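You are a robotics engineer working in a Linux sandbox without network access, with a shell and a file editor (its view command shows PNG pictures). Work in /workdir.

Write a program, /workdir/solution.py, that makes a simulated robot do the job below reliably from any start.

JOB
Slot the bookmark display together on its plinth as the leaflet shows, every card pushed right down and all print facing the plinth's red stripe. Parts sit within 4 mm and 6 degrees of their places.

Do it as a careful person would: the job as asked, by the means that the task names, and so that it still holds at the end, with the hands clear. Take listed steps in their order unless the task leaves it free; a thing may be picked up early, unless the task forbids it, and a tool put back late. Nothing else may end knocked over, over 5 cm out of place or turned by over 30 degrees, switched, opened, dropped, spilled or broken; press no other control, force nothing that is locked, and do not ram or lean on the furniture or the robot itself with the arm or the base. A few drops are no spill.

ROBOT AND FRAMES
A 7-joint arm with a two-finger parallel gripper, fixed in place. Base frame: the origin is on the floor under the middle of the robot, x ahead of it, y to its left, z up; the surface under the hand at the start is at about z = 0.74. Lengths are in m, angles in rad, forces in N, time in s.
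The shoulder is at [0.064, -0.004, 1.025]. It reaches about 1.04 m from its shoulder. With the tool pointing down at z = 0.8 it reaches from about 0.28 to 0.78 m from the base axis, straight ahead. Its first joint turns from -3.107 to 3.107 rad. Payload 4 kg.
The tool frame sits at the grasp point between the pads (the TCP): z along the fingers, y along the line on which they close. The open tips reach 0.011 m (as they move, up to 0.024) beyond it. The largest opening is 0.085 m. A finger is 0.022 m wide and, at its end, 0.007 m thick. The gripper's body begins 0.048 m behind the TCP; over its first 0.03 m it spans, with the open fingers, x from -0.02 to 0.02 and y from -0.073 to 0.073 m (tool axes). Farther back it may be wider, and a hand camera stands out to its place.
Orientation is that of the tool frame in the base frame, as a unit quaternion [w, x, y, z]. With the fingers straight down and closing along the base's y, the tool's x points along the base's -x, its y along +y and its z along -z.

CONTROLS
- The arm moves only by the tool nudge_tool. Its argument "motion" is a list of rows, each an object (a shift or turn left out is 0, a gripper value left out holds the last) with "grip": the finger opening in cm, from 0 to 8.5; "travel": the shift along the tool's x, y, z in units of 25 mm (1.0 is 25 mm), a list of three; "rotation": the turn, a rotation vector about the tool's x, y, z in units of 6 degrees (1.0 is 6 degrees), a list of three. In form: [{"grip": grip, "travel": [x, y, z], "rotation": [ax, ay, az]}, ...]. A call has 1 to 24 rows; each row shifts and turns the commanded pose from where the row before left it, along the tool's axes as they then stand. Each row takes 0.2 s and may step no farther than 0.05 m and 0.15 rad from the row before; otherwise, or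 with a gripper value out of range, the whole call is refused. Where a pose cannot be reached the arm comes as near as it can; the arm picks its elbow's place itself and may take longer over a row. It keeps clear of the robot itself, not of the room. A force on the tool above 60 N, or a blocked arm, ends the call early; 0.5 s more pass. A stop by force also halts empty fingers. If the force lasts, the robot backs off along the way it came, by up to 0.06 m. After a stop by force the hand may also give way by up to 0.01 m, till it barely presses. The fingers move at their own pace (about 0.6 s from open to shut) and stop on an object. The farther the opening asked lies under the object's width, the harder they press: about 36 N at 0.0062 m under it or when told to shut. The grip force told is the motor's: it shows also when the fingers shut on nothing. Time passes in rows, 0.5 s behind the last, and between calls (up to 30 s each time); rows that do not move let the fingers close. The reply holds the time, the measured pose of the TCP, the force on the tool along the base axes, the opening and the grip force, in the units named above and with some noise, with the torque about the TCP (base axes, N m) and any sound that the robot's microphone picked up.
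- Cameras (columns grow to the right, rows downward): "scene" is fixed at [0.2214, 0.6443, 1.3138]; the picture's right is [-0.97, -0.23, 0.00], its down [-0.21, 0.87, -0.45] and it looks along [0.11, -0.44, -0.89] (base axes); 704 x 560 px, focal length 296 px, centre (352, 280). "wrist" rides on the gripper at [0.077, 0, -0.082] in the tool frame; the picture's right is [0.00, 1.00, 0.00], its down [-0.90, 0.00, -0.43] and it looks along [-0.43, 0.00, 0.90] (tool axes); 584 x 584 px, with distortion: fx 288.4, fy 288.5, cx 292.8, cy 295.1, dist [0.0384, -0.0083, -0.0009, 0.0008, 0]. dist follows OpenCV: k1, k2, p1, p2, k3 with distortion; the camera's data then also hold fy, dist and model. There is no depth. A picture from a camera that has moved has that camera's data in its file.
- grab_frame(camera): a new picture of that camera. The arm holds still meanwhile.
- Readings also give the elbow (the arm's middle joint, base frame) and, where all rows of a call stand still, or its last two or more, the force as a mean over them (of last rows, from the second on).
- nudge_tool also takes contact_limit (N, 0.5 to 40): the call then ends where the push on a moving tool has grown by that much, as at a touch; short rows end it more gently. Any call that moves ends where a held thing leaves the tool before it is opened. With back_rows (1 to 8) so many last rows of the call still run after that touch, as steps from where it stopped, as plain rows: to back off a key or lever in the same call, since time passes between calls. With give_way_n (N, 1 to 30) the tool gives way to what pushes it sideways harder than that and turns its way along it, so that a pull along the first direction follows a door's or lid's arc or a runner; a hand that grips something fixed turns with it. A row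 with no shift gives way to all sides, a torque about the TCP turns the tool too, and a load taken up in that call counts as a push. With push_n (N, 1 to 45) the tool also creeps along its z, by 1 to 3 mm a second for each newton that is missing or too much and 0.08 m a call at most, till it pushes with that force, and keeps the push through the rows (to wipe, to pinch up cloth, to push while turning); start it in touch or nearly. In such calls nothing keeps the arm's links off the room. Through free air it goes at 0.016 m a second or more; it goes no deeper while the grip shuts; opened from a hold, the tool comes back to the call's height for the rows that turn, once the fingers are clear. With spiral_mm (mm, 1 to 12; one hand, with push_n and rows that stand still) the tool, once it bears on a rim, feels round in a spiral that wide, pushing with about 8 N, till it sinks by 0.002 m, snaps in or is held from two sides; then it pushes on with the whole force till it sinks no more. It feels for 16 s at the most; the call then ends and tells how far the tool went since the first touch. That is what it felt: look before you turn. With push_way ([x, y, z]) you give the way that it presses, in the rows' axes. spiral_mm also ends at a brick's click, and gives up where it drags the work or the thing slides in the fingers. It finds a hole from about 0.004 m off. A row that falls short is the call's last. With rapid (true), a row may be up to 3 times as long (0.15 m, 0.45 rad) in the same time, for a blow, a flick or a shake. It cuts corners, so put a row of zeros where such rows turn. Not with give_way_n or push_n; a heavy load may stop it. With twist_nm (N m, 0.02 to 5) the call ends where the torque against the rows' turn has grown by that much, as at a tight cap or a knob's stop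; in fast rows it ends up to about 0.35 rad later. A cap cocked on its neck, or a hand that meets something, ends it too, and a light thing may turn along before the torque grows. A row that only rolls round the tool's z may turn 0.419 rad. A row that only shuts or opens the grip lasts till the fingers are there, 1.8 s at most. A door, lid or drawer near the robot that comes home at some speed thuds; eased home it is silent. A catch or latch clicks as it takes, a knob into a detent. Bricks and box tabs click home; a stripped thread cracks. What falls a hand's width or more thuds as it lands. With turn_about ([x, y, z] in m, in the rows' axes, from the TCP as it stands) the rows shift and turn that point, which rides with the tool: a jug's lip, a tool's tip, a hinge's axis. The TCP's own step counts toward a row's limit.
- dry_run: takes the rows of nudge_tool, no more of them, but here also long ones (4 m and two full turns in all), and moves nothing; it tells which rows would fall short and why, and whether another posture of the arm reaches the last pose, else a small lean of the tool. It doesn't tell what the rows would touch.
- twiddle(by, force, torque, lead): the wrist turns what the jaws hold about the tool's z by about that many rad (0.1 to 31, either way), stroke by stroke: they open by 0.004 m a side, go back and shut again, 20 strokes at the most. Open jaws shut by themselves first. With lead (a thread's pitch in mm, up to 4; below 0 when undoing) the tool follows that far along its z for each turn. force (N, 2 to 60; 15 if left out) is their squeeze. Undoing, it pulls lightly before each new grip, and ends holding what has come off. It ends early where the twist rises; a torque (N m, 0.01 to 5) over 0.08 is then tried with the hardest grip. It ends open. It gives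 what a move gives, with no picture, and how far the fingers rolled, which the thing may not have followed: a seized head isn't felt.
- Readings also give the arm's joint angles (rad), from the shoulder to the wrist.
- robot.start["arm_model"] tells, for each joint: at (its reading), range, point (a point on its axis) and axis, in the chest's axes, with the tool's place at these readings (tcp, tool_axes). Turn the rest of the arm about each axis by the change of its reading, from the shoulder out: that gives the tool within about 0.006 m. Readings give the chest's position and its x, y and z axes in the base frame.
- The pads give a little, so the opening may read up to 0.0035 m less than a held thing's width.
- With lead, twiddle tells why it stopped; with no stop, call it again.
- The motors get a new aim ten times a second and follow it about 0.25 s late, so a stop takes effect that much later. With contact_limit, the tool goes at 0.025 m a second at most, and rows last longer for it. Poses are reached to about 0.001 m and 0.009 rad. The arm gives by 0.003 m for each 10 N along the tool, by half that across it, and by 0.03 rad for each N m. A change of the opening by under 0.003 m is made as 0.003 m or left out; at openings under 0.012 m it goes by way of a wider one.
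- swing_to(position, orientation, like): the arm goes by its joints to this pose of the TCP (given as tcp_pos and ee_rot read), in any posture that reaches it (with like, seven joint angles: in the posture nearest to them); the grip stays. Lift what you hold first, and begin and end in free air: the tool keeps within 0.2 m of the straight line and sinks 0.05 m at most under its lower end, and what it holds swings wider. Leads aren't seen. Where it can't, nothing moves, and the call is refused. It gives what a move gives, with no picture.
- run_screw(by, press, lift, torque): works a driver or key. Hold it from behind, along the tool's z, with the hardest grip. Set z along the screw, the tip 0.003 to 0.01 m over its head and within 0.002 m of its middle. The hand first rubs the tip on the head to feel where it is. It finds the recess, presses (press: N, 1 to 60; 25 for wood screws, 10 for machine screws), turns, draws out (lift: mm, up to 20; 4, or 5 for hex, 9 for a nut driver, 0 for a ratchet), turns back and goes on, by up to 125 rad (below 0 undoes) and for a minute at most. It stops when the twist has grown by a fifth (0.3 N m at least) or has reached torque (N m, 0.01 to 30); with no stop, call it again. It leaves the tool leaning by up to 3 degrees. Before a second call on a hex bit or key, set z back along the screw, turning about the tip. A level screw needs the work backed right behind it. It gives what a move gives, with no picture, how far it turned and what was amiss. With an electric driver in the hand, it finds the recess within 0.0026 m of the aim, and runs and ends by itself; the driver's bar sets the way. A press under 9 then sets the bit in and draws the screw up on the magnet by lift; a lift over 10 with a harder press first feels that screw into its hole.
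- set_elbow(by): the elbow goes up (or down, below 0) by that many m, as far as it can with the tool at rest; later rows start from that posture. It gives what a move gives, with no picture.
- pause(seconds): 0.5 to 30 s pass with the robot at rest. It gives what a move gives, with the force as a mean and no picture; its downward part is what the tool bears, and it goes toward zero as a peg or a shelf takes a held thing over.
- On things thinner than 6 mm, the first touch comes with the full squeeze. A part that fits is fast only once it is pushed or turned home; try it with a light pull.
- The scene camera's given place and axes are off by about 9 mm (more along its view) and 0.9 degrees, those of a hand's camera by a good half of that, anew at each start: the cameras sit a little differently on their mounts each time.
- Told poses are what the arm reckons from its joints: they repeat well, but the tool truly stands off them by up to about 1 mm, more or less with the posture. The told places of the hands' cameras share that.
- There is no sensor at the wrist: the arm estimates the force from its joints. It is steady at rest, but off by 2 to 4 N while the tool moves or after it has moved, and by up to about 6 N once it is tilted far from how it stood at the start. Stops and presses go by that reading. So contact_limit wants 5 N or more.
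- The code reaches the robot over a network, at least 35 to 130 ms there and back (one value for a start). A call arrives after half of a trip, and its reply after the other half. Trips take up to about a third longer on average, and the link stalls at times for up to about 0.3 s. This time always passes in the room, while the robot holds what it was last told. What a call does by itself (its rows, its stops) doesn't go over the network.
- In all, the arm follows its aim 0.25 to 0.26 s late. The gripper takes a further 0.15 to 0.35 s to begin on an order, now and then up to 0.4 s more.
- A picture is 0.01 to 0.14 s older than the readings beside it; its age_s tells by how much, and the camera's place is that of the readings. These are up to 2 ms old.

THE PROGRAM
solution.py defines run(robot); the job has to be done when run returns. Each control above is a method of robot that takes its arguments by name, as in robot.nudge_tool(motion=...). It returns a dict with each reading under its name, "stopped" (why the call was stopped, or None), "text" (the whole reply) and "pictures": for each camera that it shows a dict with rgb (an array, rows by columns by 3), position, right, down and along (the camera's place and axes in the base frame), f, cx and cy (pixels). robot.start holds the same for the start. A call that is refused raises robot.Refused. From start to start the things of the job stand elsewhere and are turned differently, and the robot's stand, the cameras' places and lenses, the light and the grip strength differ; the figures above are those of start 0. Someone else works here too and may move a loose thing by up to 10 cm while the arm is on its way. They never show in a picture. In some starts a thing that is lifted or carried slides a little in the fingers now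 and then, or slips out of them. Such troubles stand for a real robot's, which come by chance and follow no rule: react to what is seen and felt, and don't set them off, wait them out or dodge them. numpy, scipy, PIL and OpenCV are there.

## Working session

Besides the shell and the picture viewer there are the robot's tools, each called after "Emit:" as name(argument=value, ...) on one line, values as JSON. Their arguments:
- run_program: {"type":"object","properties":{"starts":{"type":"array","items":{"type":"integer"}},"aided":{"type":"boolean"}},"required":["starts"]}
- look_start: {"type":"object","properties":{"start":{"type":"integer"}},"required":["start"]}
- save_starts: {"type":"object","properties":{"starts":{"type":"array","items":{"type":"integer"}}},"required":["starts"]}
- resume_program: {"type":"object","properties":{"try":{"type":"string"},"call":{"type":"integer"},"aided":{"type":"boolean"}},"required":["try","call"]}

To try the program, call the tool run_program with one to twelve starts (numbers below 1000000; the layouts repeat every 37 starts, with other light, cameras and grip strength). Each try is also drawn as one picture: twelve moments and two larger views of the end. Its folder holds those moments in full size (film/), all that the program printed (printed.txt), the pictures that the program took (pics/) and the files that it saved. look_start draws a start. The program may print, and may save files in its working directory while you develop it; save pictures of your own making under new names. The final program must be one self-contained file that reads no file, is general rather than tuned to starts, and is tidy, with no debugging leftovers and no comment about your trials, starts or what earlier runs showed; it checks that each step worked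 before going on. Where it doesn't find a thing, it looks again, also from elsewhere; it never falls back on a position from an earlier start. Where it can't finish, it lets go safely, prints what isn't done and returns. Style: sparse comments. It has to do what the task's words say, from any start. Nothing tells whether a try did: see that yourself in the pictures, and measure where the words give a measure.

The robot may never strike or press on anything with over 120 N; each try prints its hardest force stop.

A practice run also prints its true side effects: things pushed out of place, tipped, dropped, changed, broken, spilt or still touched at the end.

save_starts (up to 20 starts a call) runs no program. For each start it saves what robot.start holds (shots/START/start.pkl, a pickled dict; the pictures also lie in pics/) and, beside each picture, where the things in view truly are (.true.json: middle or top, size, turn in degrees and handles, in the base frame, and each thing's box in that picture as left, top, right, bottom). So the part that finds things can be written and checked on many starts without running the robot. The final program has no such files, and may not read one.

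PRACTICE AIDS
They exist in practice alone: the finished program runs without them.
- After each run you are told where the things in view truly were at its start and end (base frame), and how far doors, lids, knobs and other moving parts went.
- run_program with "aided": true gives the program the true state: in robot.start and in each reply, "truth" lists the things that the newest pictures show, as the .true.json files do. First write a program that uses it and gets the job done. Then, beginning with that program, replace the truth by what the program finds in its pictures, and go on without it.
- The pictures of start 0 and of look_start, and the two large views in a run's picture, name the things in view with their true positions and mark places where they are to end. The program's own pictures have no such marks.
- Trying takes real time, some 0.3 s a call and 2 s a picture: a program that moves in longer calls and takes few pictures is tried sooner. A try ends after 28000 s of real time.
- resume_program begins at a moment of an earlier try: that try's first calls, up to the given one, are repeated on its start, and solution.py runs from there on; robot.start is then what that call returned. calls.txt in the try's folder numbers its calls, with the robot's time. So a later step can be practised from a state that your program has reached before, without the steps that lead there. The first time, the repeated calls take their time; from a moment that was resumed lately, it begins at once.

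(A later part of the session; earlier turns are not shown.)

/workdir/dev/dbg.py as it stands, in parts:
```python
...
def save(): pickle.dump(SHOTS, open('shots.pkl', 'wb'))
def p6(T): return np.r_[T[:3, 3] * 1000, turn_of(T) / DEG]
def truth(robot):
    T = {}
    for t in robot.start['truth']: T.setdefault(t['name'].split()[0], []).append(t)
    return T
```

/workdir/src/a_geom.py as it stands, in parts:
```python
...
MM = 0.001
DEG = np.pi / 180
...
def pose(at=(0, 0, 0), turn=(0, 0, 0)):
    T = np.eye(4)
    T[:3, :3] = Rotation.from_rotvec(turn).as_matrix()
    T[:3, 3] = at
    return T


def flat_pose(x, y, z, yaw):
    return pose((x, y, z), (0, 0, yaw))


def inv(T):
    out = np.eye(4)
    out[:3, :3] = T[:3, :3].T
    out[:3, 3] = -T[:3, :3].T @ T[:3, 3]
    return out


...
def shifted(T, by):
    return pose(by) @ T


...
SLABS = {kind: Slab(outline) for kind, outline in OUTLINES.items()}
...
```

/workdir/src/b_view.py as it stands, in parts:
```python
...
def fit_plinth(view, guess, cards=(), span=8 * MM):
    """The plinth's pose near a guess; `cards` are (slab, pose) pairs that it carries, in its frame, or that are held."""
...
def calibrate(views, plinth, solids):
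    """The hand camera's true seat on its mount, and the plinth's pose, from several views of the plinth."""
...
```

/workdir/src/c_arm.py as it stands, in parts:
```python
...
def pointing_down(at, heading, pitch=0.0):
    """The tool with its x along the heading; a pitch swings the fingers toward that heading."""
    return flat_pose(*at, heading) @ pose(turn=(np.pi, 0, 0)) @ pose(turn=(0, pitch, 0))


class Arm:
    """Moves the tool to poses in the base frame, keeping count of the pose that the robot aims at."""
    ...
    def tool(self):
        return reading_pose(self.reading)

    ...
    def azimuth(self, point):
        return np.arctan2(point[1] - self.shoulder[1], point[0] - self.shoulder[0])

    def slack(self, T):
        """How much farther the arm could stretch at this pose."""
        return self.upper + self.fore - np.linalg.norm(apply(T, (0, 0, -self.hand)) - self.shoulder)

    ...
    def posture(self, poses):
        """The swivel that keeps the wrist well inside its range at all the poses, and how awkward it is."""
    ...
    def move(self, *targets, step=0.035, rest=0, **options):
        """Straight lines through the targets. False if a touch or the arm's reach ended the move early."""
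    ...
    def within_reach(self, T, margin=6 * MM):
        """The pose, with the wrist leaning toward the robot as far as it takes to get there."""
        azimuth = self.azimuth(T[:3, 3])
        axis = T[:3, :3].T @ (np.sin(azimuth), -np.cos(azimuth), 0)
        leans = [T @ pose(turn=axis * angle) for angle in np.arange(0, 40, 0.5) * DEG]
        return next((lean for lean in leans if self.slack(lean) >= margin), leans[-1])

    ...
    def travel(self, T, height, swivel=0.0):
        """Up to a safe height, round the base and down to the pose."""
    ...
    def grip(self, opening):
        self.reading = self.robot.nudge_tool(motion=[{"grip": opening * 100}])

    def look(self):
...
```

```bash
cd /workdir && ls runs runs/011_start0 runs/011_start0/pics && cat runs/011_start0/calls.txt | cut -c1-260 | head -80 && cat runs/011_start0/printed.txt | head -60
```

```text
runs:
002_start1
004_start0
005_start0
006_start0
007_start1
008_start0
009_start0
010_start0
011_start0

runs/011_start0:
calls.txt
film
film.png
pics
printed.txt
shots.pkl
solution.py

runs/011_start0/pics:
000_scene.json
000_scene.png
000_wrist.json
000_wrist.png
005_wrist.json
005_wrist.png
007_wrist.json
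007_wrist.png
012_wrist.json
012_wrist.png
020_wrist.json
020_wrist.png
029_wrist.json
029_wrist.png
034_wrist.json
034_wrist.png
041_wrist.json
041_wrist.png
043_wrist.json
043_wrist.png
051_wrist.json
051_wrist.png
059_wrist.json
059_wrist.png
067_wrist.json
067_wrist.png
076_wrist.json
076_wrist.png
084_wrist.json
084_wrist.png
092_wrist.json
092_wrist.png
1 1.3 s nudge_tool
2 6.7 s nudge_tool
3 7.7 s nudge_tool
4 7.7 s grab_frame
5 9.9 s nudge_tool
6 9.9 s grab_frame
7 11.5 s swing_to
8 16.7 s nudge_tool
9 17.4 s nudge_tool
10 17.5 s grab_frame
11 18.3 s nudge_tool
12 20.1 s swing_to
13 25.4 s nudge_tool
14 30.2 s nudge_tool
15 30.9 s nudge_tool
16 31.0 s grab_frame
17 32.3 s nudge_tool
18 35.2 s swing_to
19 40.8 s nudge_tool
20 41.9 s nudge_tool
21 45.6 s nudge_tool
22 46.7 s nudge_tool
23 46.8 s grab_frame
24 49.1 s nudge_tool
25 50.6 s nudge_tool
26 55.7 s nudge_tool
27 55.7 s grab_frame
28 56.5 s nudge_tool
29 57.5 s nudge_tool
30 58.6 s nudge_tool
31 59.8 s nudge_tool
32 60.7 s nudge_tool
33 60.8 s grab_frame
34 62.1 s nudge_tool
35 62.2 s grab_frame
36 63.0 s nudge_tool
37 63.9 s nudge_tool
38 65.1 s nudge_tool
39 66.4 s nudge_tool
40 67.3 s nudge_tool
41 68.7 s nudge_tool
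42 68.7 s grab_frame
43 69.5 s nudge_tool
44 70.5 s nudge_tool
45 71.6 s nudge_tool
46 72.8 s nudge_tool
47 73.9 s nudge_tool
48 75.2 s nudge_tool
49 75.3 s grab_frame
50 76.1 s nudge_tool
51 77.0 s nudge_tool
52 78.3 s nudge_tool
53 79.5 s nudge_tool
54 80.4 s nudge_tool
55 81.8 s nudge_tool
56 81.8 s grab_frame
57 82.6 s nudge_tool
58 83.5 s nudge_tool
59 84.8 s nudge_tool
60 86.0 s nudge_tool
61 87.1 s nudge_tool
62 88.4 s nudge_tool
63 88.5 s grab_frame
64 89.3 s nudge_tool
65 90.2 s nudge_tool
66 91.4 s nudge_tool
67 92.5 s nudge_tool
68 93.5 s nudge_tool
69 94.8 s nudge_tool
70 94.9 s grab_frame
71 95.7 s nudge_tool
72 96.6 s nudge_tool
73 97.8 s nudge_tool
74 98.9 s nudge_tool
75 100.0 s nudge_tool
76 101.3 s nudge_tool
77 101.4 s grab_frame
78 102.2 s nudge_tool
79 103.1 s nudge_tool
80 104.4 s nudge_tool
[0.604, -0.307, -0.216, 2.409, -0.293, 0.436, 0.332] [-2.21  0.3   3.14  2.41 -0.    0.42  0.  ] 7.7
[0.738, 0.682, -0.363, 1.229, 0.234, 1.272, -0.162] [ 0.93  0.65 -0.    1.24  0.    1.25  0.  ] 9.9
[1.18, 0.798, 0.403, 1.1, -0.297, 1.297, -1.791] [ 1.    0.78 -0.    1.08 -0.    1.28 -1.98] 17.4
[0.529, 0.918, -0.82, 1.066, 0.634, 1.388, 1.616] [ 0.87  0.78 -0.    1.08  0.    1.28  1.98] 30.9
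mount [-2.31 -0.15 -4.72 -0.57 -0.57  0.52] plinth [407.59 468.53 751.28   0.     0.   134.39] 0.9977777777777778
[ 0.01  0.45  0.71  0.    0.   -0.02] 1.0 450
[-0.13  0.17 -0.07  0.    0.   -0.09] 1.0 450
[-0.07 -0.2  -0.24  0.    0.   -0.11] 0.9955555555555555 448
[ 0.16 -0.14 -0.09  0.    0.   -0.05] 1.0 450
0.0039 31.6 [  10.45   -0.36   76.1  -179.98    0.12   -0.25] [    0.28    34.75   104.62   348.97   348.99 -1542.81] [    0.22    34.7    104.77   350.07   348.92 -1544.32]
[-0.8 -0.5 -1.1]
swivel 10.0 0.17453292519943295
[1.199, 1.068, 0.26, 0.318, -0.237, 1.695, 0.223]
[0.904, 0.855, -0.262, 1.246, 0.22, 1.059, 2.733]
plinth [ 0.23  0.45  0.19  0.    0.   -0.01] 0.98 302
  dy 0 0.0095 True [-1.62 -1.23  8.88 -0.38  0.28  0.03] [ 0.4  0.3 -0.3] [-0.43, 0.27, -0.02]
  dy 0 0.005 True [-1.77 -1.09  4.28 -0.38  0.28  0.03] [0.4 0.3 0.7] [-0.28, 0.23, -0.17]
  dy 0 0.0 True [-1.62 -1.37 -0.62 -0.38  0.28  0.03] [0.  0.2 1.3] [-0.36, 0.12, -0.09]
  dy 0 -0.002 True [-0.91 -1.65 -3.12 -0.38  0.28  0.03] [-0.1  0.5  1.3] [-0.4, 0.05, -0.04]
plinth [ 0.01  0.03 -0.16  0.    0.    0.01] 0.99 306
  dy 0.3 0.0095 True [-0.75 -0.71  8.45 -0.38  0.28  0.02] [0.4 1.1 1.1] [-0.08, 0.15, -0.17]
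  dy 0.3 0.005 True [-1.37 -1.5   3.85 -0.38  0.28  0.02] [0.1 1.3 1.2] [-0.35, 0.16, -0.05]
  dy 0.3 0.0 True [-1.09 -1.21 -1.05 -0.38  0.28  0.02] [-0.3  1.1  0.6] [-0.6, 0.14, -0.2]
  dy 0.3 -0.002 True [-1.38 -1.22 -3.15 -0.38  0.28  0.02] [0.1 0.9 0.7] [-0.51, 0.18, -0.24]
plinth [ 0.01  0.   -0.03  0.    0.    0.02] 0.98 303
  dy -0.3 0.0095 True [-1.33 -1.14  8.07 -0.38  0.28  0.  ] [0.2 0.7 1.2] [-0.35, 0.07, -0.15]
  dy -0.3 0.005 True [-1.54 -1.21  3.87 -0.38  0.28  0.  ] [ 0.5 -0.8  1. ] [-0.15, 0.32, -0.07]
  dy -0.3 0.0 True [-1.47 -1.28 -1.33 -0.38  0.28  0.  ] [ 0.3 -0.5  0.7] [-0.3, 0.09, -0.09]
  dy -0.3 -0.002 True [-1.12 -1.35 -3.33 -0.38  0.28  0.  ] [ 0.  -0.2  1.3] [-0.28, 0.02, 0.08]
plinth [ 0.04  0.    0.11  0.    0.   -0.02] 0.99 304
  dy 0.6 0.0095 True [-1.17 -0.53  8.36 -0.38  0.28  0.02] [ 0.3 -1.7  1. ] [0.0, 0.27, 0.05]
  dy 0.6 0.005 True [-1.32 -0.53  3.76 -0.38  0.28  0.02] [0.5 0.  0.8] [-0.4, 0.21, 0.03]
  dy 0.6 0.0 True [-1.25 -0.46 -1.44 -0.38  0.28  0.02] [0.8 0.4 0.3] [-0.33, 0.27, -0.14]
  dy 0.6 -0.002 True [-1.11 -0.18 -3.64 -0.38  0.28  0.02] [ 0.9  0.4 -0.2] [-0.56, 0.49, -0.16]
plinth [-0.05  0.16  0.04  0.    0.    0.02] 0.97 298
  dy -0.6 0.0095 True [-1.14 -1.92  8.02 -0.38  0.28 -0.  ] [1.1 0.3 0.7] [-0.21, 0.22, -0.25]
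  dy -0.6 0.005 True [-1.21 -1.99  3.12 -0.38  0.28 -0.  ] [ 0.2 -0.3  0.1] [-0.3, 0.07, -0.14]
  dy -0.6 0.0 True [-1.21 -1.85 -1.68 -0.38  0.28 -0.  ] [0.1 0.1 0.8] [-0.04, 0.21, -0.05]
  dy -0.6 -0.002 True [-0.99 -1.92 -3.98 -0.38  0.28 -0.  ] [ 0.4 -0.8  1.4] [-0.22, 0.27, -0.17]
plinth [ 0.17 -0.07 -0.15  0.    0.   -0.  ] 0.98 298
  dy 1.0 0.0095 True [-1.57 -0.56  7.77 -0.38  0.28  0.  ] [-0.6  1.   1.5] [-0.39, 0.14, -0.11]
  dy 1.0 0.005 True [-1.5  -0.48  2.97 -0.38  0.28  0.  ] [-0.3  0.4  0.9] [-0.4, 0.11, -0.05]
  dy 1.0 0.0 True [-1.36 -0.48 -2.03 -0.38  0.28  0.  ] [0.2 1.  0.4] [-0.41, 0.2, -0.02]
  dy 1.0 -0.002 True [-1.43 -0.41 -4.23 -0.38  0.28  0.  ] [-0.1  1.2  0. ] [-0.51, 0.19, 0.05]
plinth [ 0.   -0.3   0.03  0.    0.    0.  ] 0.97 294
  dy -1.0 0.0095 True [-1.18 -2.74  7.85 -0.38  0.28  0.  ] [ 0.  -0.8  1.3] [-0.2, 0.16, -0.16]
  dy -1.0 0.005 True [-1.26 -2.25  2.85 -0.38  0.28  0.  ] [0.7 0.7 0.4] [-0.2, 0.25, -0.16]
  dy -1.0 0.0 True [-1.4  -2.11 -2.55 -0.38  0.28  0.  ] [-0.2  0.7  0.4] [-0.37, 0.33, -0.15]
  dy -1.0 -0.002 True [-1.47 -2.46 -4.45 -0.38  0.28  0.  ] [-0.5  0.1  1. ] [-0.06, 0.04, -0.29]
plinth [ 0.01  0.17 -0.1   0.    0.   -0.  ] 0.99 304
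  dy 1.5 0.0095 True [-1.45 -0.11  7.24 -0.38  0.28  0.  ] [-0.5 -0.6  0.6] [-0.13, 0.11, -0.02]
  dy 1.5 0.005 True [-1.73 -0.12  2.54 -0.38  0.28  0.  ] [-0.8 -0.4  1.3] [-0.39, -0.03, 0.04]
  dy 1.5 0.0 True [-0.96  0.53 -2.56 -0.38  0.28  0.  ] [-0.2 -0.1  0.9] [-0.16, -0.06, -0.13]
  dy 1.5 -0.002 True [-1.03  0.31 -4.46 -0.38  0.28  0.  ] [0.3 0.1 0.5] [-0.2, 0.15, -0.14]
```

View /workdir/runs/011_start0/film.png

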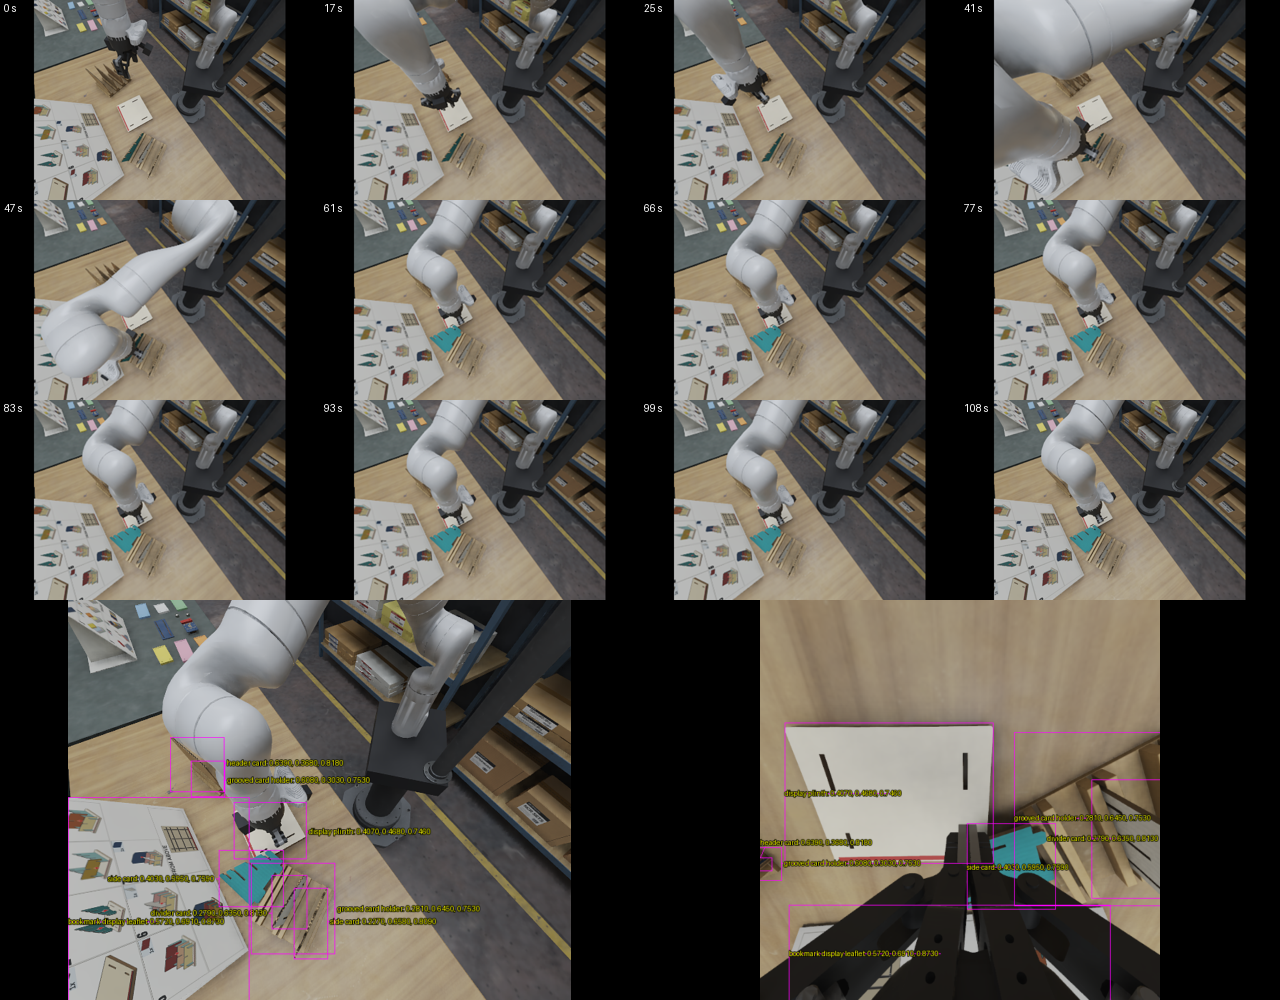

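```bash
cd /workdir && python3 mont.py runs/011_start0 "range(3,9)" 3 0.9 ; cat mont.py
```

```text
import sys,pickle,cv2,numpy as np
def mont(ims,cols):
    h=max(i.shape[0] for i in ims);w=max(i.shape[1] for i in ims)
    rows=-(-len(ims)//cols);o=np.zeros((rows*h,cols*w,3),np.uint8)
    for k,i in enumerate(ims): o[k//cols*h:k//cols*h+i.shape[0],k%cols*w:k%cols*w+i.shape[1]]=i
    return o
if __name__=='__main__':
    S=pickle.load(open(sys.argv[1]+'/shots.pkl','rb'))
    idx=eval(sys.argv[2]); cols=int(sys.argv[3]); sc=float(sys.argv[4]); rot=len(sys.argv)>5
    ims=[]
    for i in idx:
        im=S[i]['rgb'][:,:,::-1].copy()
        if rot: im=im[::-1,::-1].copy()
        im=cv2.resize(im,None,fx=sc,fy=sc,interpolation=cv2.INTER_CUBIC if sc>1 else cv2.INTER_AREA)
        cv2.putText(im,f"{i} {S[i].get('tag','')}",(5,20),0,0.6,(0,255,255),2); ims.append(im)
    cv2.imwrite('v/m.png',mont(ims,cols))
```

View /workdir/v/m.png

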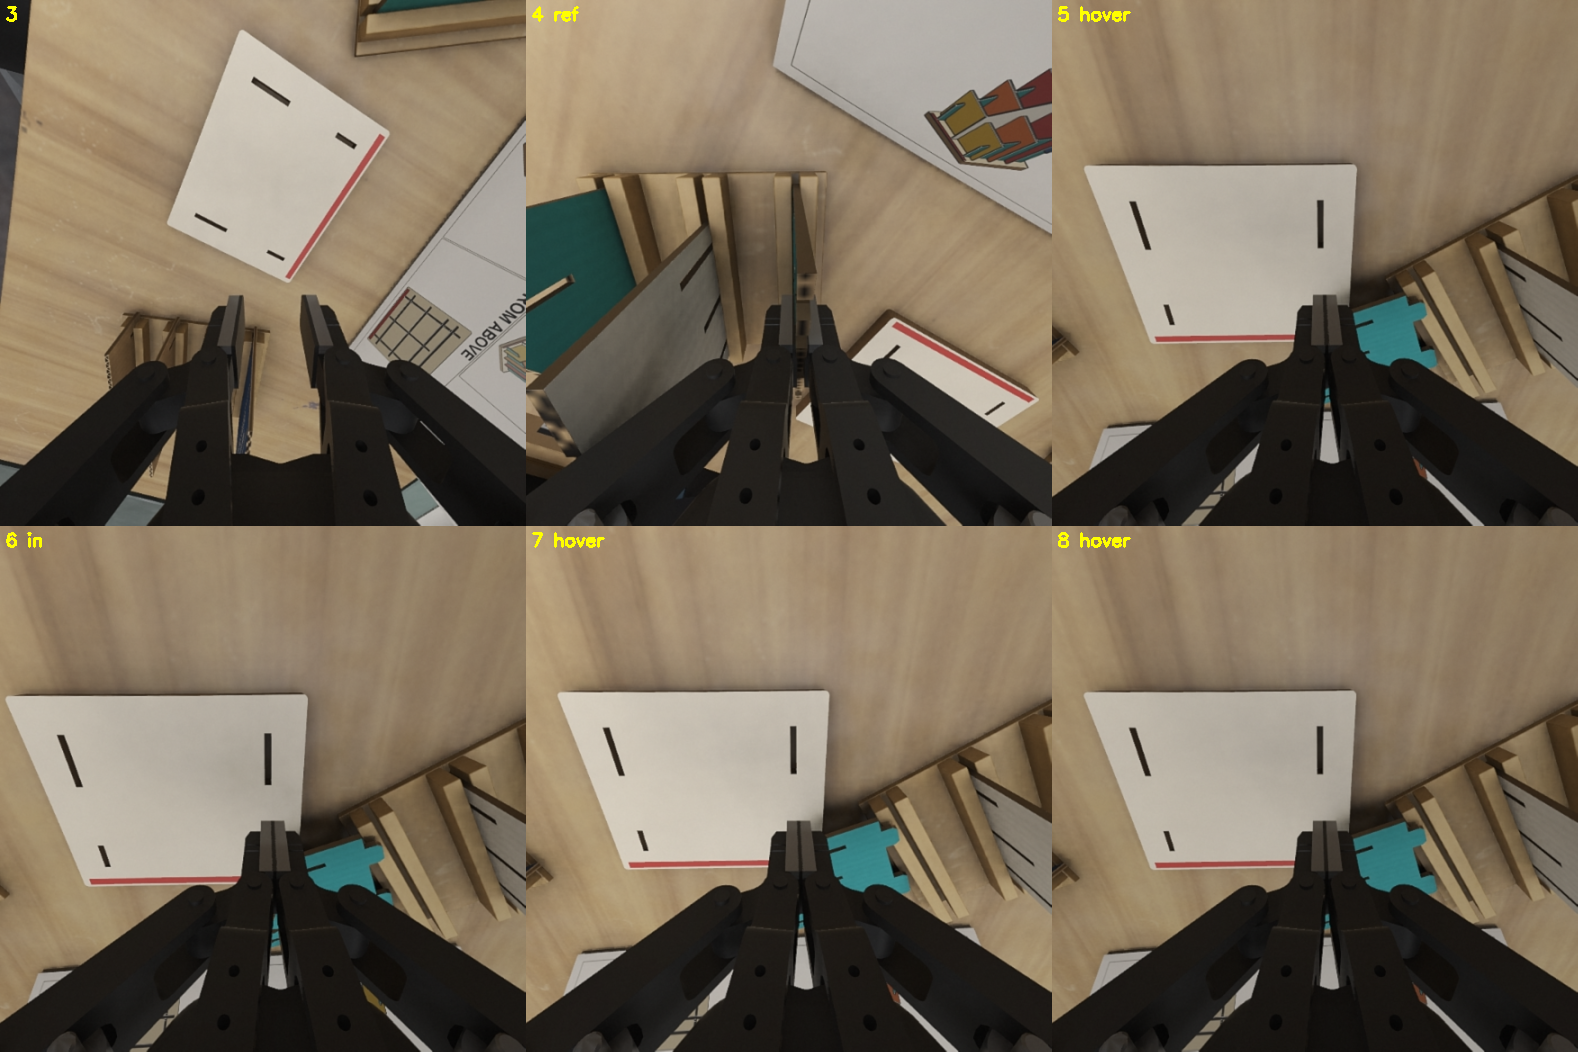

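```bash
cd /workdir && cat > dev/log.py << 'EOF'


def logged(robot, level=1):
    for name in ('nudge_tool', 'swing_to', 'pause', 'set_elbow'):
        def wrapper(_f=getattr(robot, name), _n=name, **kw):
            r = _f(**kw)
            n = len(kw.get('motion', []))
            if level or r['stopped']:
                print('   ', _n, n, {k: v for k, v in kw.items() if k not in ('motion', 'position', 'orientation', 'like')}, 't', r['time'], 'tcp', r['tcp_pos'], 'F', r['wrist_force'], 'o', r['opening'], r['grasp_force'], 'q', np.array(r['joint angles']), 'STOP ' + str(r['stopped']) if r['stopped'] else '')
                extra = [l for l in r['text'].split('\n') if not l.startswith(('time', 'tcp_pos', 'ee_rot', 'wrist_force', 'ft_torque', 'opening', 'grasp_force', 'joint angles', 'elbow', 'chest'))]
                if extra and level > 1: print('       ', extra)
            return r
        setattr(robot, name, wrapper)
EOF
cat > dev/e7.py << 'EOF'
def run(robot):
    logged(robot,2)
    a=Arm(robot)
    print(a.reading['text'] if 'text' in a.reading else None)
    C=a.tool
    a.look('ref')
    a.move(shifted(C,(0,0,0.025)),step=0.006); a.look('up')
    print(a.slack(a.aim))
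    a.move(a.within_reach(shifted(C,(0,0,0.06))),step=0.02); a.look('up')
    a.move(a.within_reach(shifted(C,(0,0,0.10))),step=0.02); a.look('up')
    a.move(a.within_reach(shifted(C,(0,0,0.16))),step=0.02); a.look('up')
    save()
EOF
./mk dev/log.py dev/e7.py
```

```text
(no output)
```

```bash
cd /workdir && cat > dev/e7.py << 'EOF'
def run(robot):
    logged(robot,2)
    print(list(robot.start.keys()))
    print(robot.start['text'])
    print(robot.start.get('stopped'))
    r=robot.grab_frame(camera='scene')
    r=robot.grab_frame(camera='wrist')
EOF
./mk dev/log.py dev/e7.py
```

```text
(no output)
```

Emit:
resume_program(try="011_start0", call=25, aided=true)

```text
start 0: the program ran to its end; ended at 51 s after 2 calls; force stops 0; side effects: none; picture: runs/012_start0/film.png
truly, at the start (base frame, m): display plinth middle [0.407, 0.468, 0.746], turned 134.0 degrees; yellow tier card middle [0.576, 0.238, 0.781], turned -26.0 degrees; orange tier card middle [0.597, 0.282, 0.793], turned -26.0 degrees; red tier card middle [0.618, 0.325, 0.804], turned -26.0 degrees; header card middle [0.639, 0.368, 0.818], turned -26.0 degrees; side card middle [0.334, 0.633, 0.809], turned -13.0 degrees; side card middle [0.226, 0.658, 0.809], turned -13.0 degrees; divider card middle [0.278, 0.635, 0.813], turned -13.0 degrees; grooved card holder middle [0.608, 0.303, 0.753], turned -26.0 degrees; grooved card holder middle [0.28, 0.645, 0.753], turned 77.0 degrees; bookmark display leaflet middle [0.572, 0.691, 0.873], turned -41.0 degrees
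truly, at the end (base frame, m): display plinth middle [0.407, 0.468, 0.746], turned 134.0 degrees; yellow tier card middle [0.576, 0.238, 0.781], turned -26.0 degrees; orange tier card middle [0.597, 0.282, 0.793], turned -26.0 degrees; red tier card middle [0.618, 0.325, 0.804], turned -26.0 degrees; header card middle [0.639, 0.368, 0.818], turned -26.0 degrees; side card middle [0.403, 0.595, 0.759], turned -114.0 degrees; side card middle [0.227, 0.658, 0.809], turned -13.0 degrees; divider card middle [0.279, 0.635, 0.813], turned -13.0 degrees; grooved card holder middle [0.281, 0.645, 0.753], turned 77.0 degrees; bookmark display leaflet middle [0.572, 0.691, 0.873], turned -41.0 degrees
['stopped', 'text', 'time', 'tcp_pos', 'ee_rot', 'wrist_force', 'ft_torque', 'opening', 'grasp_force', 'joint angles', 'elbow', "joints allow a turn about the tool's z of", 'chest position', 'chest axes', 'stopped in row 5', 'truth', 'pictures', 'arm_model']
time: 50.6
tcp_pos: [0.3366, 0.6431, 0.9766]
ee_rot: [-0.018, 0.783, 0.621, 0.031]
wrist_force: [0.7, -0.1, 0.5]
ft_torque: [-0.37, 0.26, -0.04]
opening: 0.0
grasp_force: 25.3
joint angles: [1.199, 1.068, 0.26, 0.318, -0.237, 1.695, 0.223]
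elbow: [0.199, 0.342, 1.2261]
joints allow a turn about the tool's z of: [3.316, -2.793]
chest position: [0.0, -0.0001, 1.0248]
chest axes: [[1.0, 0.0, 0.0], [0.0, 1.0, 0.0], [0.0, 0.0, 1.0]]
stopped in row 5: the held thing left the tool; the commanded pose is now the measured one
stopped in row 5: the held thing left the tool; the commanded pose is now the measured one
```

```bash
cd /workdir && cat > dev/e7.py << 'EOF'
def run(robot):
    logged(robot,1)
    a=Arm(robot)
    C=a.tool
    a.look('ref')
    for h in (0.03,0.06,0.09,0.12,0.15):
        a.move(a.within_reach(shifted(C,(0,0,h)),0.02),step=0.01); a.look('up')
    save()
EOF
./mk dev/log.py dev/e7.py; for i in 004_start0 005_start0 006_start0 007_start1 008_start0 009_start0 010_start0; do echo $i; wc -l runs/$i/calls.txt; done; cat dev/e3.py dev/e4.py
```

```text
004_start0
19 runs/004_start0/calls.txt
005_start0
29 runs/005_start0/calls.txt
006_start0
16 runs/006_start0/calls.txt
007_start1
138 runs/007_start1/calls.txt
008_start0
85 runs/008_start0/calls.txt
009_start0
52 runs/009_start0/calls.txt
010_start0
1 runs/010_start0/calls.txt
def run(robot):
    a=Arm(robot)
    T={}
    for t in robot.start['truth']: T.setdefault(t['name'],[]).append(t)
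    sc=robot.start['pictures']['scene']
    al=np.array(sc['along']); 
    def like(p,head):
        az=np.arctan2(p[1],p[0]-0.06); return [az,0.7,0,1.2,0,1.24,(head-az+np.pi)%(2*np.pi)-np.pi]
    for name,dz,off in [('side card',0.025,0.01),('divider card',0.035,0.015),('yellow tier card',0.022,0.02),('orange tier card',0.034,0.02),('red tier card',0.045,0.02),('header card',0.06,0.0)]:
        t=T[name][0]; c=np.array(t['centre']); head=np.radians(t['yaw']+(90 if t['size'][0]<0.01 else 0))
        ex=np.array([np.cos(head),np.sin(head),0])
        g=c+[0,0,dz]+off*ex; R=down(head)
        up=g+[0,0,0.09]
        a.go(np.array([*(up[:2]*0.90),1.0]),R)
        a.go(up,R,grip=0.028)
        a.go(g,R,step=0.02); a.shot(tag='open')
        r=robot.nudge_tool(motion=[{'grip':0}]); print(r['opening'],r['grasp_force'],r['wrist_force'],r['ft_torque']); a.shot(tag='shut')
        a.go(g+[0,0,0.03],R,step=0.005);a.go(up,R);  a.go(np.array([*(up[:2]*0.85),1.03]),R); a.shot(tag='held'); print(a.last['opening'],a.last['grasp_force'])
        C=np.array(sc['position'])+0.17*al
        for sgn,tilt in [(1,0),(1,55)]:
            z=np.array(sc['right'])*1.0; y=al*sgn
            z=z*np.cos(0.6)+np.array(sc['down'])*np.sin(0.6)
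            R2=np.array([np.cross(y,z),y,z]).T
            R2=R2@Rot.from_rotvec([0,0,np.radians(tilt)]).as_matrix()
            p=C-R2@np.array([-off,0,dz])
            try:
                if tilt==0: a.swing(p+al*0.06,R2); a.go(p,R2)
                else: a.go(p,R2)
                pic=a.shot('scene',tag=name); pic['tcp']=a.p.copy(); pic['R']=a.R.copy()
            except robot.Refused as e: print(e)
        a.go(a.p+al*0.08)
        a.save(); a.go(np.array([*(up[:2]*0.85),1.05]),R)
        a.go(up+[0,0,0.03],R); a.go(g+[0,0,0.03],R); a.go(g+[0,0,0.001],R,contact_limit=10)
        robot.nudge_tool(motion=[{'grip':2.8}]); a.go(up,R)
        a.go(np.array([*(up[:2]*0.92),1.0]),R)
        a.save()
def run(robot):
    np.set_printoptions(precision=2,suppress=True,linewidth=200)
    a=Arm(robot)
    P=np.array([0.407,0.468,0.752]); head=np.radians(44)
    R=down(head); p=P+[0,0,0.10]-R[:,0]*0.03
    a.swing(p+[0,0,0.1],R,like=[0.9,0.7,0,1.2,0,1.24,0]); a.go(p,R)
    def cp():
        pic=a.shot(); return np.array(pic['position']),np.array([pic['right'],pic['down'],pic['along']]).T
    p0,A0=cp()
    def mv(t=(0,0,0),r=(0,0,0),n=1,z=0,**k):
        rows=[{'travel':[x/25/n for x in t],'rotation':[x/6/n for x in r]}]*n+[{}]*z
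        o=robot.nudge_tool(motion=rows,**k); p1,A1=cp()
        print(t,r,n,z,'| tcp',R.T@(np.array(o['tcp_pos'])-p)*1000,'| cam',R.T@(p1-p0)*1000,R.T@np.degrees(Rot.from_matrix(A1@A0.T).as_rotvec()),o['wrist_force'],o['time'])
    mv();mv();mv(z=5)
    for k in range(5): mv((0,.2,0))
    for k in range(6): mv((0,-.2,0))
    mv((0,1,0));mv((0,-1,0));mv((0,1,0),z=4);mv((0,-1,0),z=4)
    for k in range(4): mv(r=(0,0,.1))
    for k in range(5): mv(r=(0,0,-.1))
    for k in range(3): mv(r=(.1,0,0))
    for k in range(3): mv(r=(-.1,0,0))
    for k in range(4): mv((0,0,5))
    mv((0,0,-20),n=4);mv((0,0,20),n=4);mv((0,0,-20),n=1);mv((0,0,20),n=10,contact_limit=6)
    a.save()
```

Emit:
resume_program(try="011_start0", call=24, aided=true)

```text
start 0: the program ran to its end; ended at 56 s after 11 calls; force stops 0; side effects: none; picture: runs/013_start0/film.png
truly, at the start (base frame, m): display plinth middle [0.407, 0.468, 0.746], turned 134.0 degrees; yellow tier card middle [0.576, 0.238, 0.781], turned -26.0 degrees; orange tier card middle [0.597, 0.282, 0.793], turned -26.0 degrees; red tier card middle [0.618, 0.325, 0.804], turned -26.0 degrees; header card middle [0.639, 0.368, 0.818], turned -26.0 degrees; side card middle [0.334, 0.633, 0.809], turned -13.0 degrees; side card middle [0.226, 0.658, 0.809], turned -13.0 degrees; divider card middle [0.278, 0.635, 0.813], turned -13.0 degrees; grooved card holder middle [0.608, 0.303, 0.753], turned -26.0 degrees; grooved card holder middle [0.28, 0.645, 0.753], turned 77.0 degrees; bookmark display leaflet middle [0.572, 0.691, 0.873], turned -41.0 degrees
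truly, at the end (base frame, m): display plinth middle [0.407, 0.468, 0.746], turned 134.0 degrees; yellow tier card middle [0.576, 0.238, 0.781], turned -26.0 degrees; orange tier card middle [0.597, 0.282, 0.793], turned -26.0 degrees; red tier card middle [0.618, 0.325, 0.804], turned -26.0 degrees; header card middle [0.639, 0.368, 0.818], turned -26.0 degrees; side card middle [0.335, 0.637, 0.809], turned -13.0 degrees; side card middle [0.227, 0.658, 0.809], turned -13.0 degrees; divider card middle [0.279, 0.635, 0.813], turned -13.0 degrees; grooved card holder middle [0.281, 0.645, 0.753], turned 77.0 degrees; bookmark display leaflet middle [0.572, 0.691, 0.873], turned -41.0 degrees
    nudge_tool 4 {} t 50.8 tcp [0.336, 0.6432, 0.8877] F [-0.4, -0.1, 0.3] o 0.0 25.4 q [ 1.22  1.13  0.27  0.47 -0.24  1.54  0.24] STOP stopped in row 4: the held thing left the tool; the commanded pose is now the measured one
    nudge_tool 4 {} t 52.2 tcp [0.3364, 0.6434, 0.9171] F [-0.5, 0.2, 0.4] o 0.0 25.3 q [ 1.22  1.09  0.27  0.47 -0.23  1.56  0.24] 
    nudge_tool 3 {} t 53.4 tcp [0.3367, 0.6435, 0.9475] F [-0.6, 1.0, 0.7] o 0.0 25.8 q [ 1.22  1.04  0.27  0.47 -0.23  1.57  0.24] 
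    nudge_tool 4 {} t 54.8 tcp [0.3355, 0.6437, 0.9778] F [0.0, 0.9, -0.3] o 0.0 25.8 q [ 1.22  1.01  0.26  0.45 -0.23  1.59  0.23] 
    nudge_tool 3 {} t 56.0 tcp [0.3358, 0.644, 1.0082] F [0.0, 1.0, 0.2] o 0.0 24.9 q [ 1.22  0.96  0.26  0.46 -0.22  1.59  0.23]
```

```bash
cd /workdir && python3 mont.py runs/013_start0 "range(0,3)" 3 0.9; for i in 005_start0 006_start0 007_start1 008_start0; do echo == $i; head -c 1500 runs/$i/printed.txt; diff <(tail -30 runs/$i/solution.py) <(tail -30 dev/e3.py) | head -5; done
```

```text
== 005_start0
go [0.4069 0.36   1.0343] err [-0.5 -0.3  0. ] [0. 0. 0.] None [-0.4, -0.1, -0.5] 0.9 [0.799, 0.468, -0.003, 1.285, 0.002, 1.388, 2.337]
go [0.3867 0.4446 0.8955] err [-0.2  1.2 -0. ] [ 0.11  0.3  -0.18] None [0.2, 0.5, 0.8] 2.9 [0.827, 0.719, -0.202, 1.323, 0.148, 1.121, 2.955]
go [0.4184 0.4811 0.8493] err [ 0.5 -0.3  1.1] [-0.3  -0.32  0.22] None [-0.5, 0.6, 1.1] 4.2 [0.862, 1.108, -0.188, 0.684, 0.133, 1.625, 3.011]
go [0.4293 0.4937 0.8148] err [-3.4 -4.3  7.2] [ 0.23 -2.96 -0.11] None [0.7, 0.7, 0.5] 5.8 [0.909, 1.45, -0.489, 0.042, 0.459, 2.049, 3.061]
go [0.4259 0.4894 0.942 ] err [ 1.000e+00  1.000e-01 -1.168e+02] [-0.39 -0.2  -0.18] None [-0.2, 0.8, 0.4] 6.7 [0.904, 1.44, -0.492, 0.056, 0.454, 2.042, 3.061]
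go [0.5849 0.2557 0.9886] err [-16.8  22.5 -14.8] [-0.01  1.75  1.48] None [0.1, -0.3, 0.5] 10.0 [0.105, 1.302, -1.932, 1.005, 1.524, 2.047, 3.061]
go [0.5596 0.2037 0.9372] err [-0.4 -0.6  0.2] [ 0.05 -0.07 -0.01] None [-0.6, 1.8, 0.0] 11.4 [-0.424, 1.457, -2.035, 1.677, 1.478, 1.595, 2.958]
go [0.5607 0.3261 0.9886] err [ 0.2  0.5 -0.9] [0.36 0.03 0.24] None [0.1, 0.7, -0.1] 14.4 [0.176, 1.107, -1.503, 0.902, 1.157, 1.81, 1.574]
go [0.5071 0.3522 0.9604] err [ 0.5 -0.2  0.5] [-0.45 -0.1   0.23] None [-0.2, 0.2, 1.1] 15.6 [0.26, 1.016, -1.396, 1.325, 1.307, 1.686, 1.171]
go [0.5019 0.2665 0.9604] err [-0.6  0.5  0.6] [ 0.04  0.04 -0.28] None [-1.8, 0.2, 0.9] 17.4 [-0.187, 1.052, -1.698, 1.737, 1.363, 1.497, 1.88]
go [0.5013 0.267  1.041 ] err [ 0.7 -0.1  0.3] [01,30c1,30
<         s.p=np.array(s.last['tcp_pos']); s.R=q2R(s.last['ee_rot'])
<         print('go',np.round(p,4),'err',np.round((s.p-p)*1000,1),np.round(np.degrees(Rot.from_matrix(R.T@s.R).as_rotvec()),2),s.last['stopped'],s.last['wrist_force'],s.last['time'],s.last['joint angles'])
<         return s.last
<     def swing(s,p,R,**kw):
== 006_start0
swing [0.3093 0.5913 1.    ] err [ 0.1 -0.5  0.1] None 6.8 [1.253, 0.892, 0.291, 0.623, -0.227, 1.644, 0.265]
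go [0.3362 0.6427 0.924 ] err [ 0.2 -0.1 -0.3] [ 0.    0.   -0.02] None [0.1, 0.2, 0.6] 8.4 [1.192, 1.176, 0.272, 0.243, -0.255, 1.731, 0.216]
go [0.3362 0.6427 0.834 ] err [-0.1  0.3  0.7] [ 0.07 -0.09  0.32] None [0.2, -1.0, 1.4] 10.0 [1.223, 1.176, 0.26, 0.534, -0.241, 1.449, 0.248]
0.0039 31.5 [0.2, -0.4, 0.7] [-0.23, 0.19, -0.11]
go [0.3362 0.6427 0.864 ] err [0.7 0.3 0.2] [-0.02 -0.16  0.07] None [-0.5, 0.8, -0.1] 13.2 [1.213, 1.166, 0.257, 0.461, -0.236, 1.531, 0.243]
go [0.3362 0.6427 0.924 ] err [-0.6 -0.  -0.7] [-0.16  0.02 -0.02] None [0.2, 0.6, -0.8] 14.2 [1.194, 1.169, 0.253, 0.26, -0.232, 1.719, 0.216]
go [0.2858 0.5463 1.03  ] err [-0.3 -0.5 -0.1] [-0.16  0.02 -0.02] None [0.0, 0.9, 0.5] 15.6 [1.279, 0.716, 0.251, 0.873, -0.162, 1.567, 0.257]
0.0039 32.1
swing [0.2726 0.5444 1.1112] err [-0.2  0.3 -0. ] None 19.1 [0.534, 1.143, -0.82, 0.661, -0.559, 1.81, -0.274]
go [0.2662 0.5707 1.1648] err [ 0.5 -0.5 -0.6] [ 0.26 -0.02  0.14] None [1.4, 3.5, -2.8] 20.1 [0.644, 1.159, -0.829, 0.401, -0.597, 1.911, -0.443]
go [0.2655 0.5635 1.1591] err [-0.4  0.1  0.4] [-0.08 -0.05 -0.36] None [0.1, 5.0, -2.5] 22.4 [0.63, 1.122, -0.719, 0.476, -0.688, 1.902, -1.342]
go [0.2736 0.5285 1.0881] err [-0.6 -0.7 -0.3] [0.07 0.02 0.09] None [0.5, 3.9, -2.6] 23.6 [0.504, 1.107, -0.696, 0.791, -0.641, 1.787, -1.108]
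Traceback (most recent call last):
<         a.swing(np.array([*(up[:2]*0.92),1.0]),R,like=like(up,head))
---
>         a.go(np.array([*(up[:2]*0.90),1.0]),R)
26c26
== 007_start1
0.004 17.0 [0.7, 0.1, -1.2] [-0.07, 0.25, 0.06]
0.004 17.2
swing [0.3763 0.4614 1.2451] err [ 0.1  0.2 -0.2] None 19.8 [0.421, 0.103, -0.141, 2.063, -1.981, 0.908, 0.607]
go [0.1804 0.5527 0.835 ] err [-0.4  0.6 18.9] stopped in row 1: the force on the tool changed by as much as was asked; the commanded pose now lies on the row's line, as far along as the tool got [1.239, 0.794, -0.22, 1.323, 0.185, 1.042, -0.75]
0.004 16.8 [0.6, 0.6, 0.4] [-0.32, 0.12, 0.23]
0.004 17.0
swing [0.3793 0.4506 1.2453] err [ 0.   0.2 -0.1] None 53.5 [0.459, 0.094, -0.059, 2.07, -1.946, 0.949, 0.583]
go [0.1391 0.59   0.849 ] err [ 0.8  0.3 18.4] stopped in row 1: the force on the tool changed by as much as was asked; the commanded pose now lies on the row's line, as far along as the tool got [1.342, 0.841, -0.188, 1.169, 0.152, 1.143, -0.801]
0.004 17.2 [0.7, -0.1, -0.9] [0.13, 0.13, 0.03]
0.004 17.1
swing [0.3866 0.4623 1.2439] err [ 0.8 -0.1  0.3] None 88.7 [0.574, 0.12, 0.044, 2.044, -1.962, 0.944, 0.586]
0.004 17.6 [-0.4, 0.4, 3.1] [-0.22, 0.13, 0.11]
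0.004 17.7
swing [0.3843 0.4506 1.2447] err [ 0.2  0.3 -0.5] None 124.2 [0.649, 0.101, 0.159, 2.066, -1.943, 0.983, 0.574]
go [0.4799 0.2697 0.828 ] err [ 0.1 -0.3 21. ] stopped in row 1: the force on the tool changed by as much as was asked; the commanded pose now lies on the row's line, as far along as the tool got [0.703, 0.658, 0.223, 1.611, -0.187, 0.894, -1.285]
0.004 17.2 [1.0, 1.4, -0.5] [-0.14, 0.02, 0.17]
0.004 17.3
swing [0.3822 0.439== 008_start0
swing [0.39 0.45 0.95] err [ 0.5 -0.3 -0.5] None 7.9 [0.965, 0.649, 0.054, 1.239, -0.038, 1.255, -0.141]
(0, 0, 0) (0, 0, 0) 1 0 | tcp [-0.27 -0.32 -0.7 ] | cam [-0.21  0.07 -0.3 ] [-0.01  0.04  0.01] [0.3, 0.3, 0.9] 9.9
(0, 0, 0) (0, 0, 0) 1 0 | tcp [-0.2  -0.25 -0.8 ] | cam [-0.21  0.07 -0.3 ] [-0.01  0.04  0.  ] [0.3, 0.2, 0.9] 10.7
(0, 0, 0) (0, 0, 0) 1 5 | tcp [-0.27 -0.32 -0.7 ] | cam [-0.21  0.07 -0.3 ] [-0.01  0.03  0.  ] [0.5, 0.2, 0.9] 12.5
(0, 0.2, 0) (0, 0, 0) 1 0 | tcp [-0.27 -0.32 -0.7 ] | cam [-0.28  0.   -0.3 ] [-0.01  0.03  0.  ] [0.4, 0.3, 0.7] 13.3
(0, 0.2, 0) (0, 0, 0) 1 0 | tcp [-0.27 -0.32 -0.7 ] | cam [-0.21  0.07 -0.3 ] [-0.01  0.03  0.  ] [0.3, 0.2, 0.8] 14.1
(0, 0.2, 0) (0, 0, 0) 1 0 | tcp [-0.27 -0.32 -0.7 ] | cam [-0.21  0.07 -0.3 ] [-0.01  0.04  0.  ] [0.3, 0.2, 0.8] 14.9
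(0, 0.2, 0) (0, 0, 0) 1 0 | tcp [ 0.1   1.02 -0.7 ] | cam [ 0.1   1.48 -0.4 ] [-0.    0.06  0.  ] [0.2, 0.3, 0.6] 15.7
(0, 0.2, 0) (0, 0, 0) 1 0 | tcp [ 0.1   0.88 -0.6 ] | cam [ 0.02  1.27 -0.4 ] [-0.01  0.05 -0.01] [0.1, 0.2, 0.6] 16.5
(0, -0.2, 0) (0, 0, 0) 1 0 | tcp [ 0.1   0.88 -0.6 ] | cam [ 0.09  1.34 -0.4 ] [-0.02  0.06 -0.  ] [0.2, 0.1, 0.5] 17.4
(0, -0.2, 0) (0, 0, 0) 1 0 | tcp [ 0.1   0.88 -0.6 ] | cam [ 0.02  1.27 -0.4 ] [-0.01  0.05 -0.01] [0.2, 0.1, 0.5] 18.2
(0, -0.2, 0) (0, 0, 0) 1 0 | tcp [-0.28 -0.46 -0.5 ] | cam [-0.15 -0.28 -0.3 ] [-0.02  0.04 -0.01] [1.0, 0.8, 1.0] 19.0
(0, -0.2, 0) (0, 0, 0) 1 0 | tcp [-0.27 -0.32 -0.6 ] | cam [-0.07 -0.07 -0.4 ] [-0.01  0.01,30c1,30
<     def shot(s,cam='wrist',tag=''):
<         r=s.r.grab_frame(camera=cam)
<         pic=r['pictures'][cam]; pic=dict(pic); pic['tag']=tag; pic['tcp']=r.get('tcp_pos'); pic['q']=r.get('ee_rot'); pic['truth']=r.get('truth'); pic['opening']=r.get('opening')
<         s.shots.append(pic)
```

View /workdir/v/m.png

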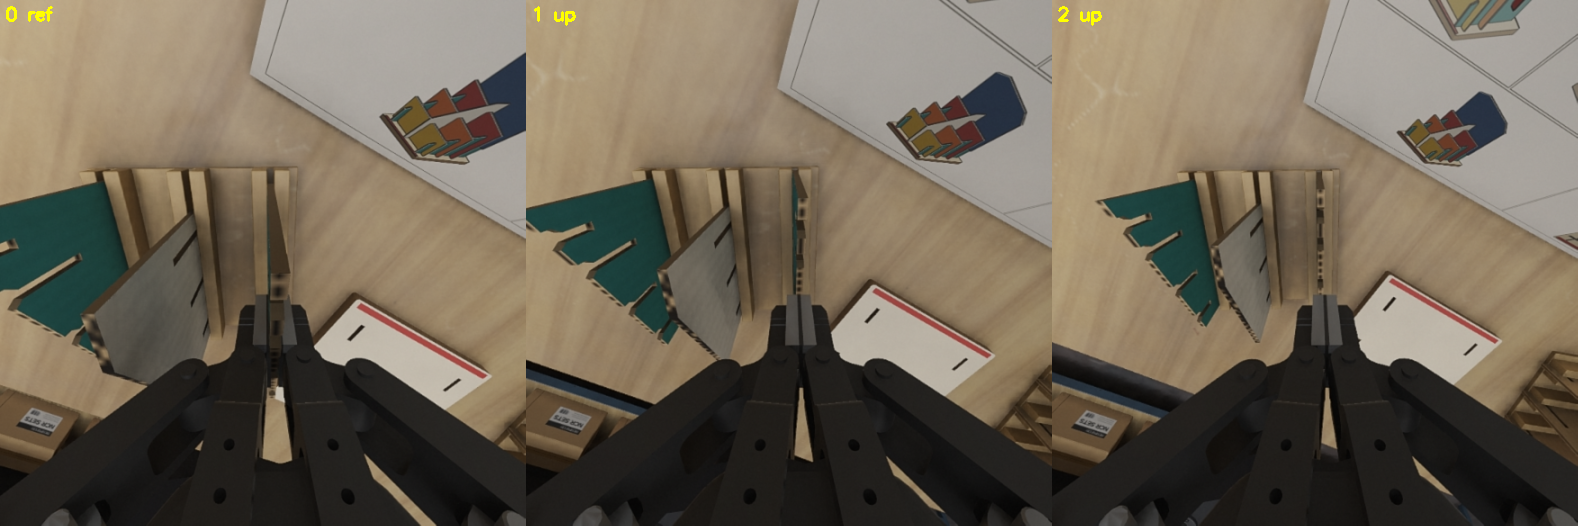

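```bash
cd /workdir && cat > dev/e8.py << 'EOF'
def setup(robot):
    a=Arm(robot); T=truth(robot)
    t=T['display'][0]; P=flat_pose(*t['centre'][:2],0.752,t['yaw']*DEG); az=a.azimuth(P[:3,3])
    a.grip(0.028)
    views=[]
    for hd,pitch,off,h in [(0,35,-0.26,0.26),(0,0,-0.03,0.2),(-110,0,-0.04,0.17),(110,0,-0.04,0.17)]:
        G=pointing_down(P[:3,3]+[0,0,h],az+hd*DEG); G=G@pose((off,0,0))@pose(turn=(0,pitch*DEG,0))
        a.travel(G,0.93); views.append(a.look())
    a.mount,P,share=calibrate(views,P,[]); print('mount',p6(a.mount),'plinth',p6(P),share)
    return a,T,P
def run(robot):
    logged(robot,0)
    a,T,P=setup(robot)
    t=T['side'][0]; C=flat_pose(*t['centre'][:2],0.757,(t['yaw']+90)*DEG)
    G=pointing_down((0.010,0,0.076),0)
    a.travel(shifted(C@G,(0,0,0.06)),0.95); a.move(C@G,contact_limit=8); a.grip(0); a.look('ref')
    print(a.reading['opening'],a.reading['grasp_force'],p6(inv(C)@a.tool))
    a.move(shifted(C@G,(0,0,0.025)),step=0.006)
    S=flat_pose(0.062,0,0,np.pi/2)
    sw,c=a.posture([P@S@G,shifted(P@S@G,(0,0,0.15))]); print('swivel',sw/DEG,c)
    if not a.travel(shifted(P@S@G,(0,0,0.05)),1.0,sw): return
    a.move(shifted(P@S@G,(0,0,0.016))); print(a.reading['joint angles'])
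    for dy in (0,0.4,-0.4,0.8,-0.8,1.3,-1.3):
        v=a.look('hover'); Q,s,n=fit_plinth(v,P,[(SLABS['side'],lambda _:v.tool@inv(G))]); print('plinth',p6(inv(P)@Q),round(s,2),n); P=Q
        goal=P@S@pose((0,dy*MM,0))@G
        a.move(shifted(goal,(0,0,0.013)))
        for h in (0.0095,0.005,0.0,-0.002):
            ok=a.move(shifted(goal,(0,0,h)),contact_limit=7,step=0.002); 
            print('  dy',dy,h,ok,p6(inv(P@S)@a.tool@inv(G)@pose((0,0,-0.011)))+[0,0,11,0,0,0],a.force,a.reading['ft_torque'])
            if not ok: break
        a.look('in')
        a.move(shifted(goal,(0,0,0.016)),step=0.005)
    save()
EOF
./mk dev/log.py dev/e8.py
```

```text
(no output)
```

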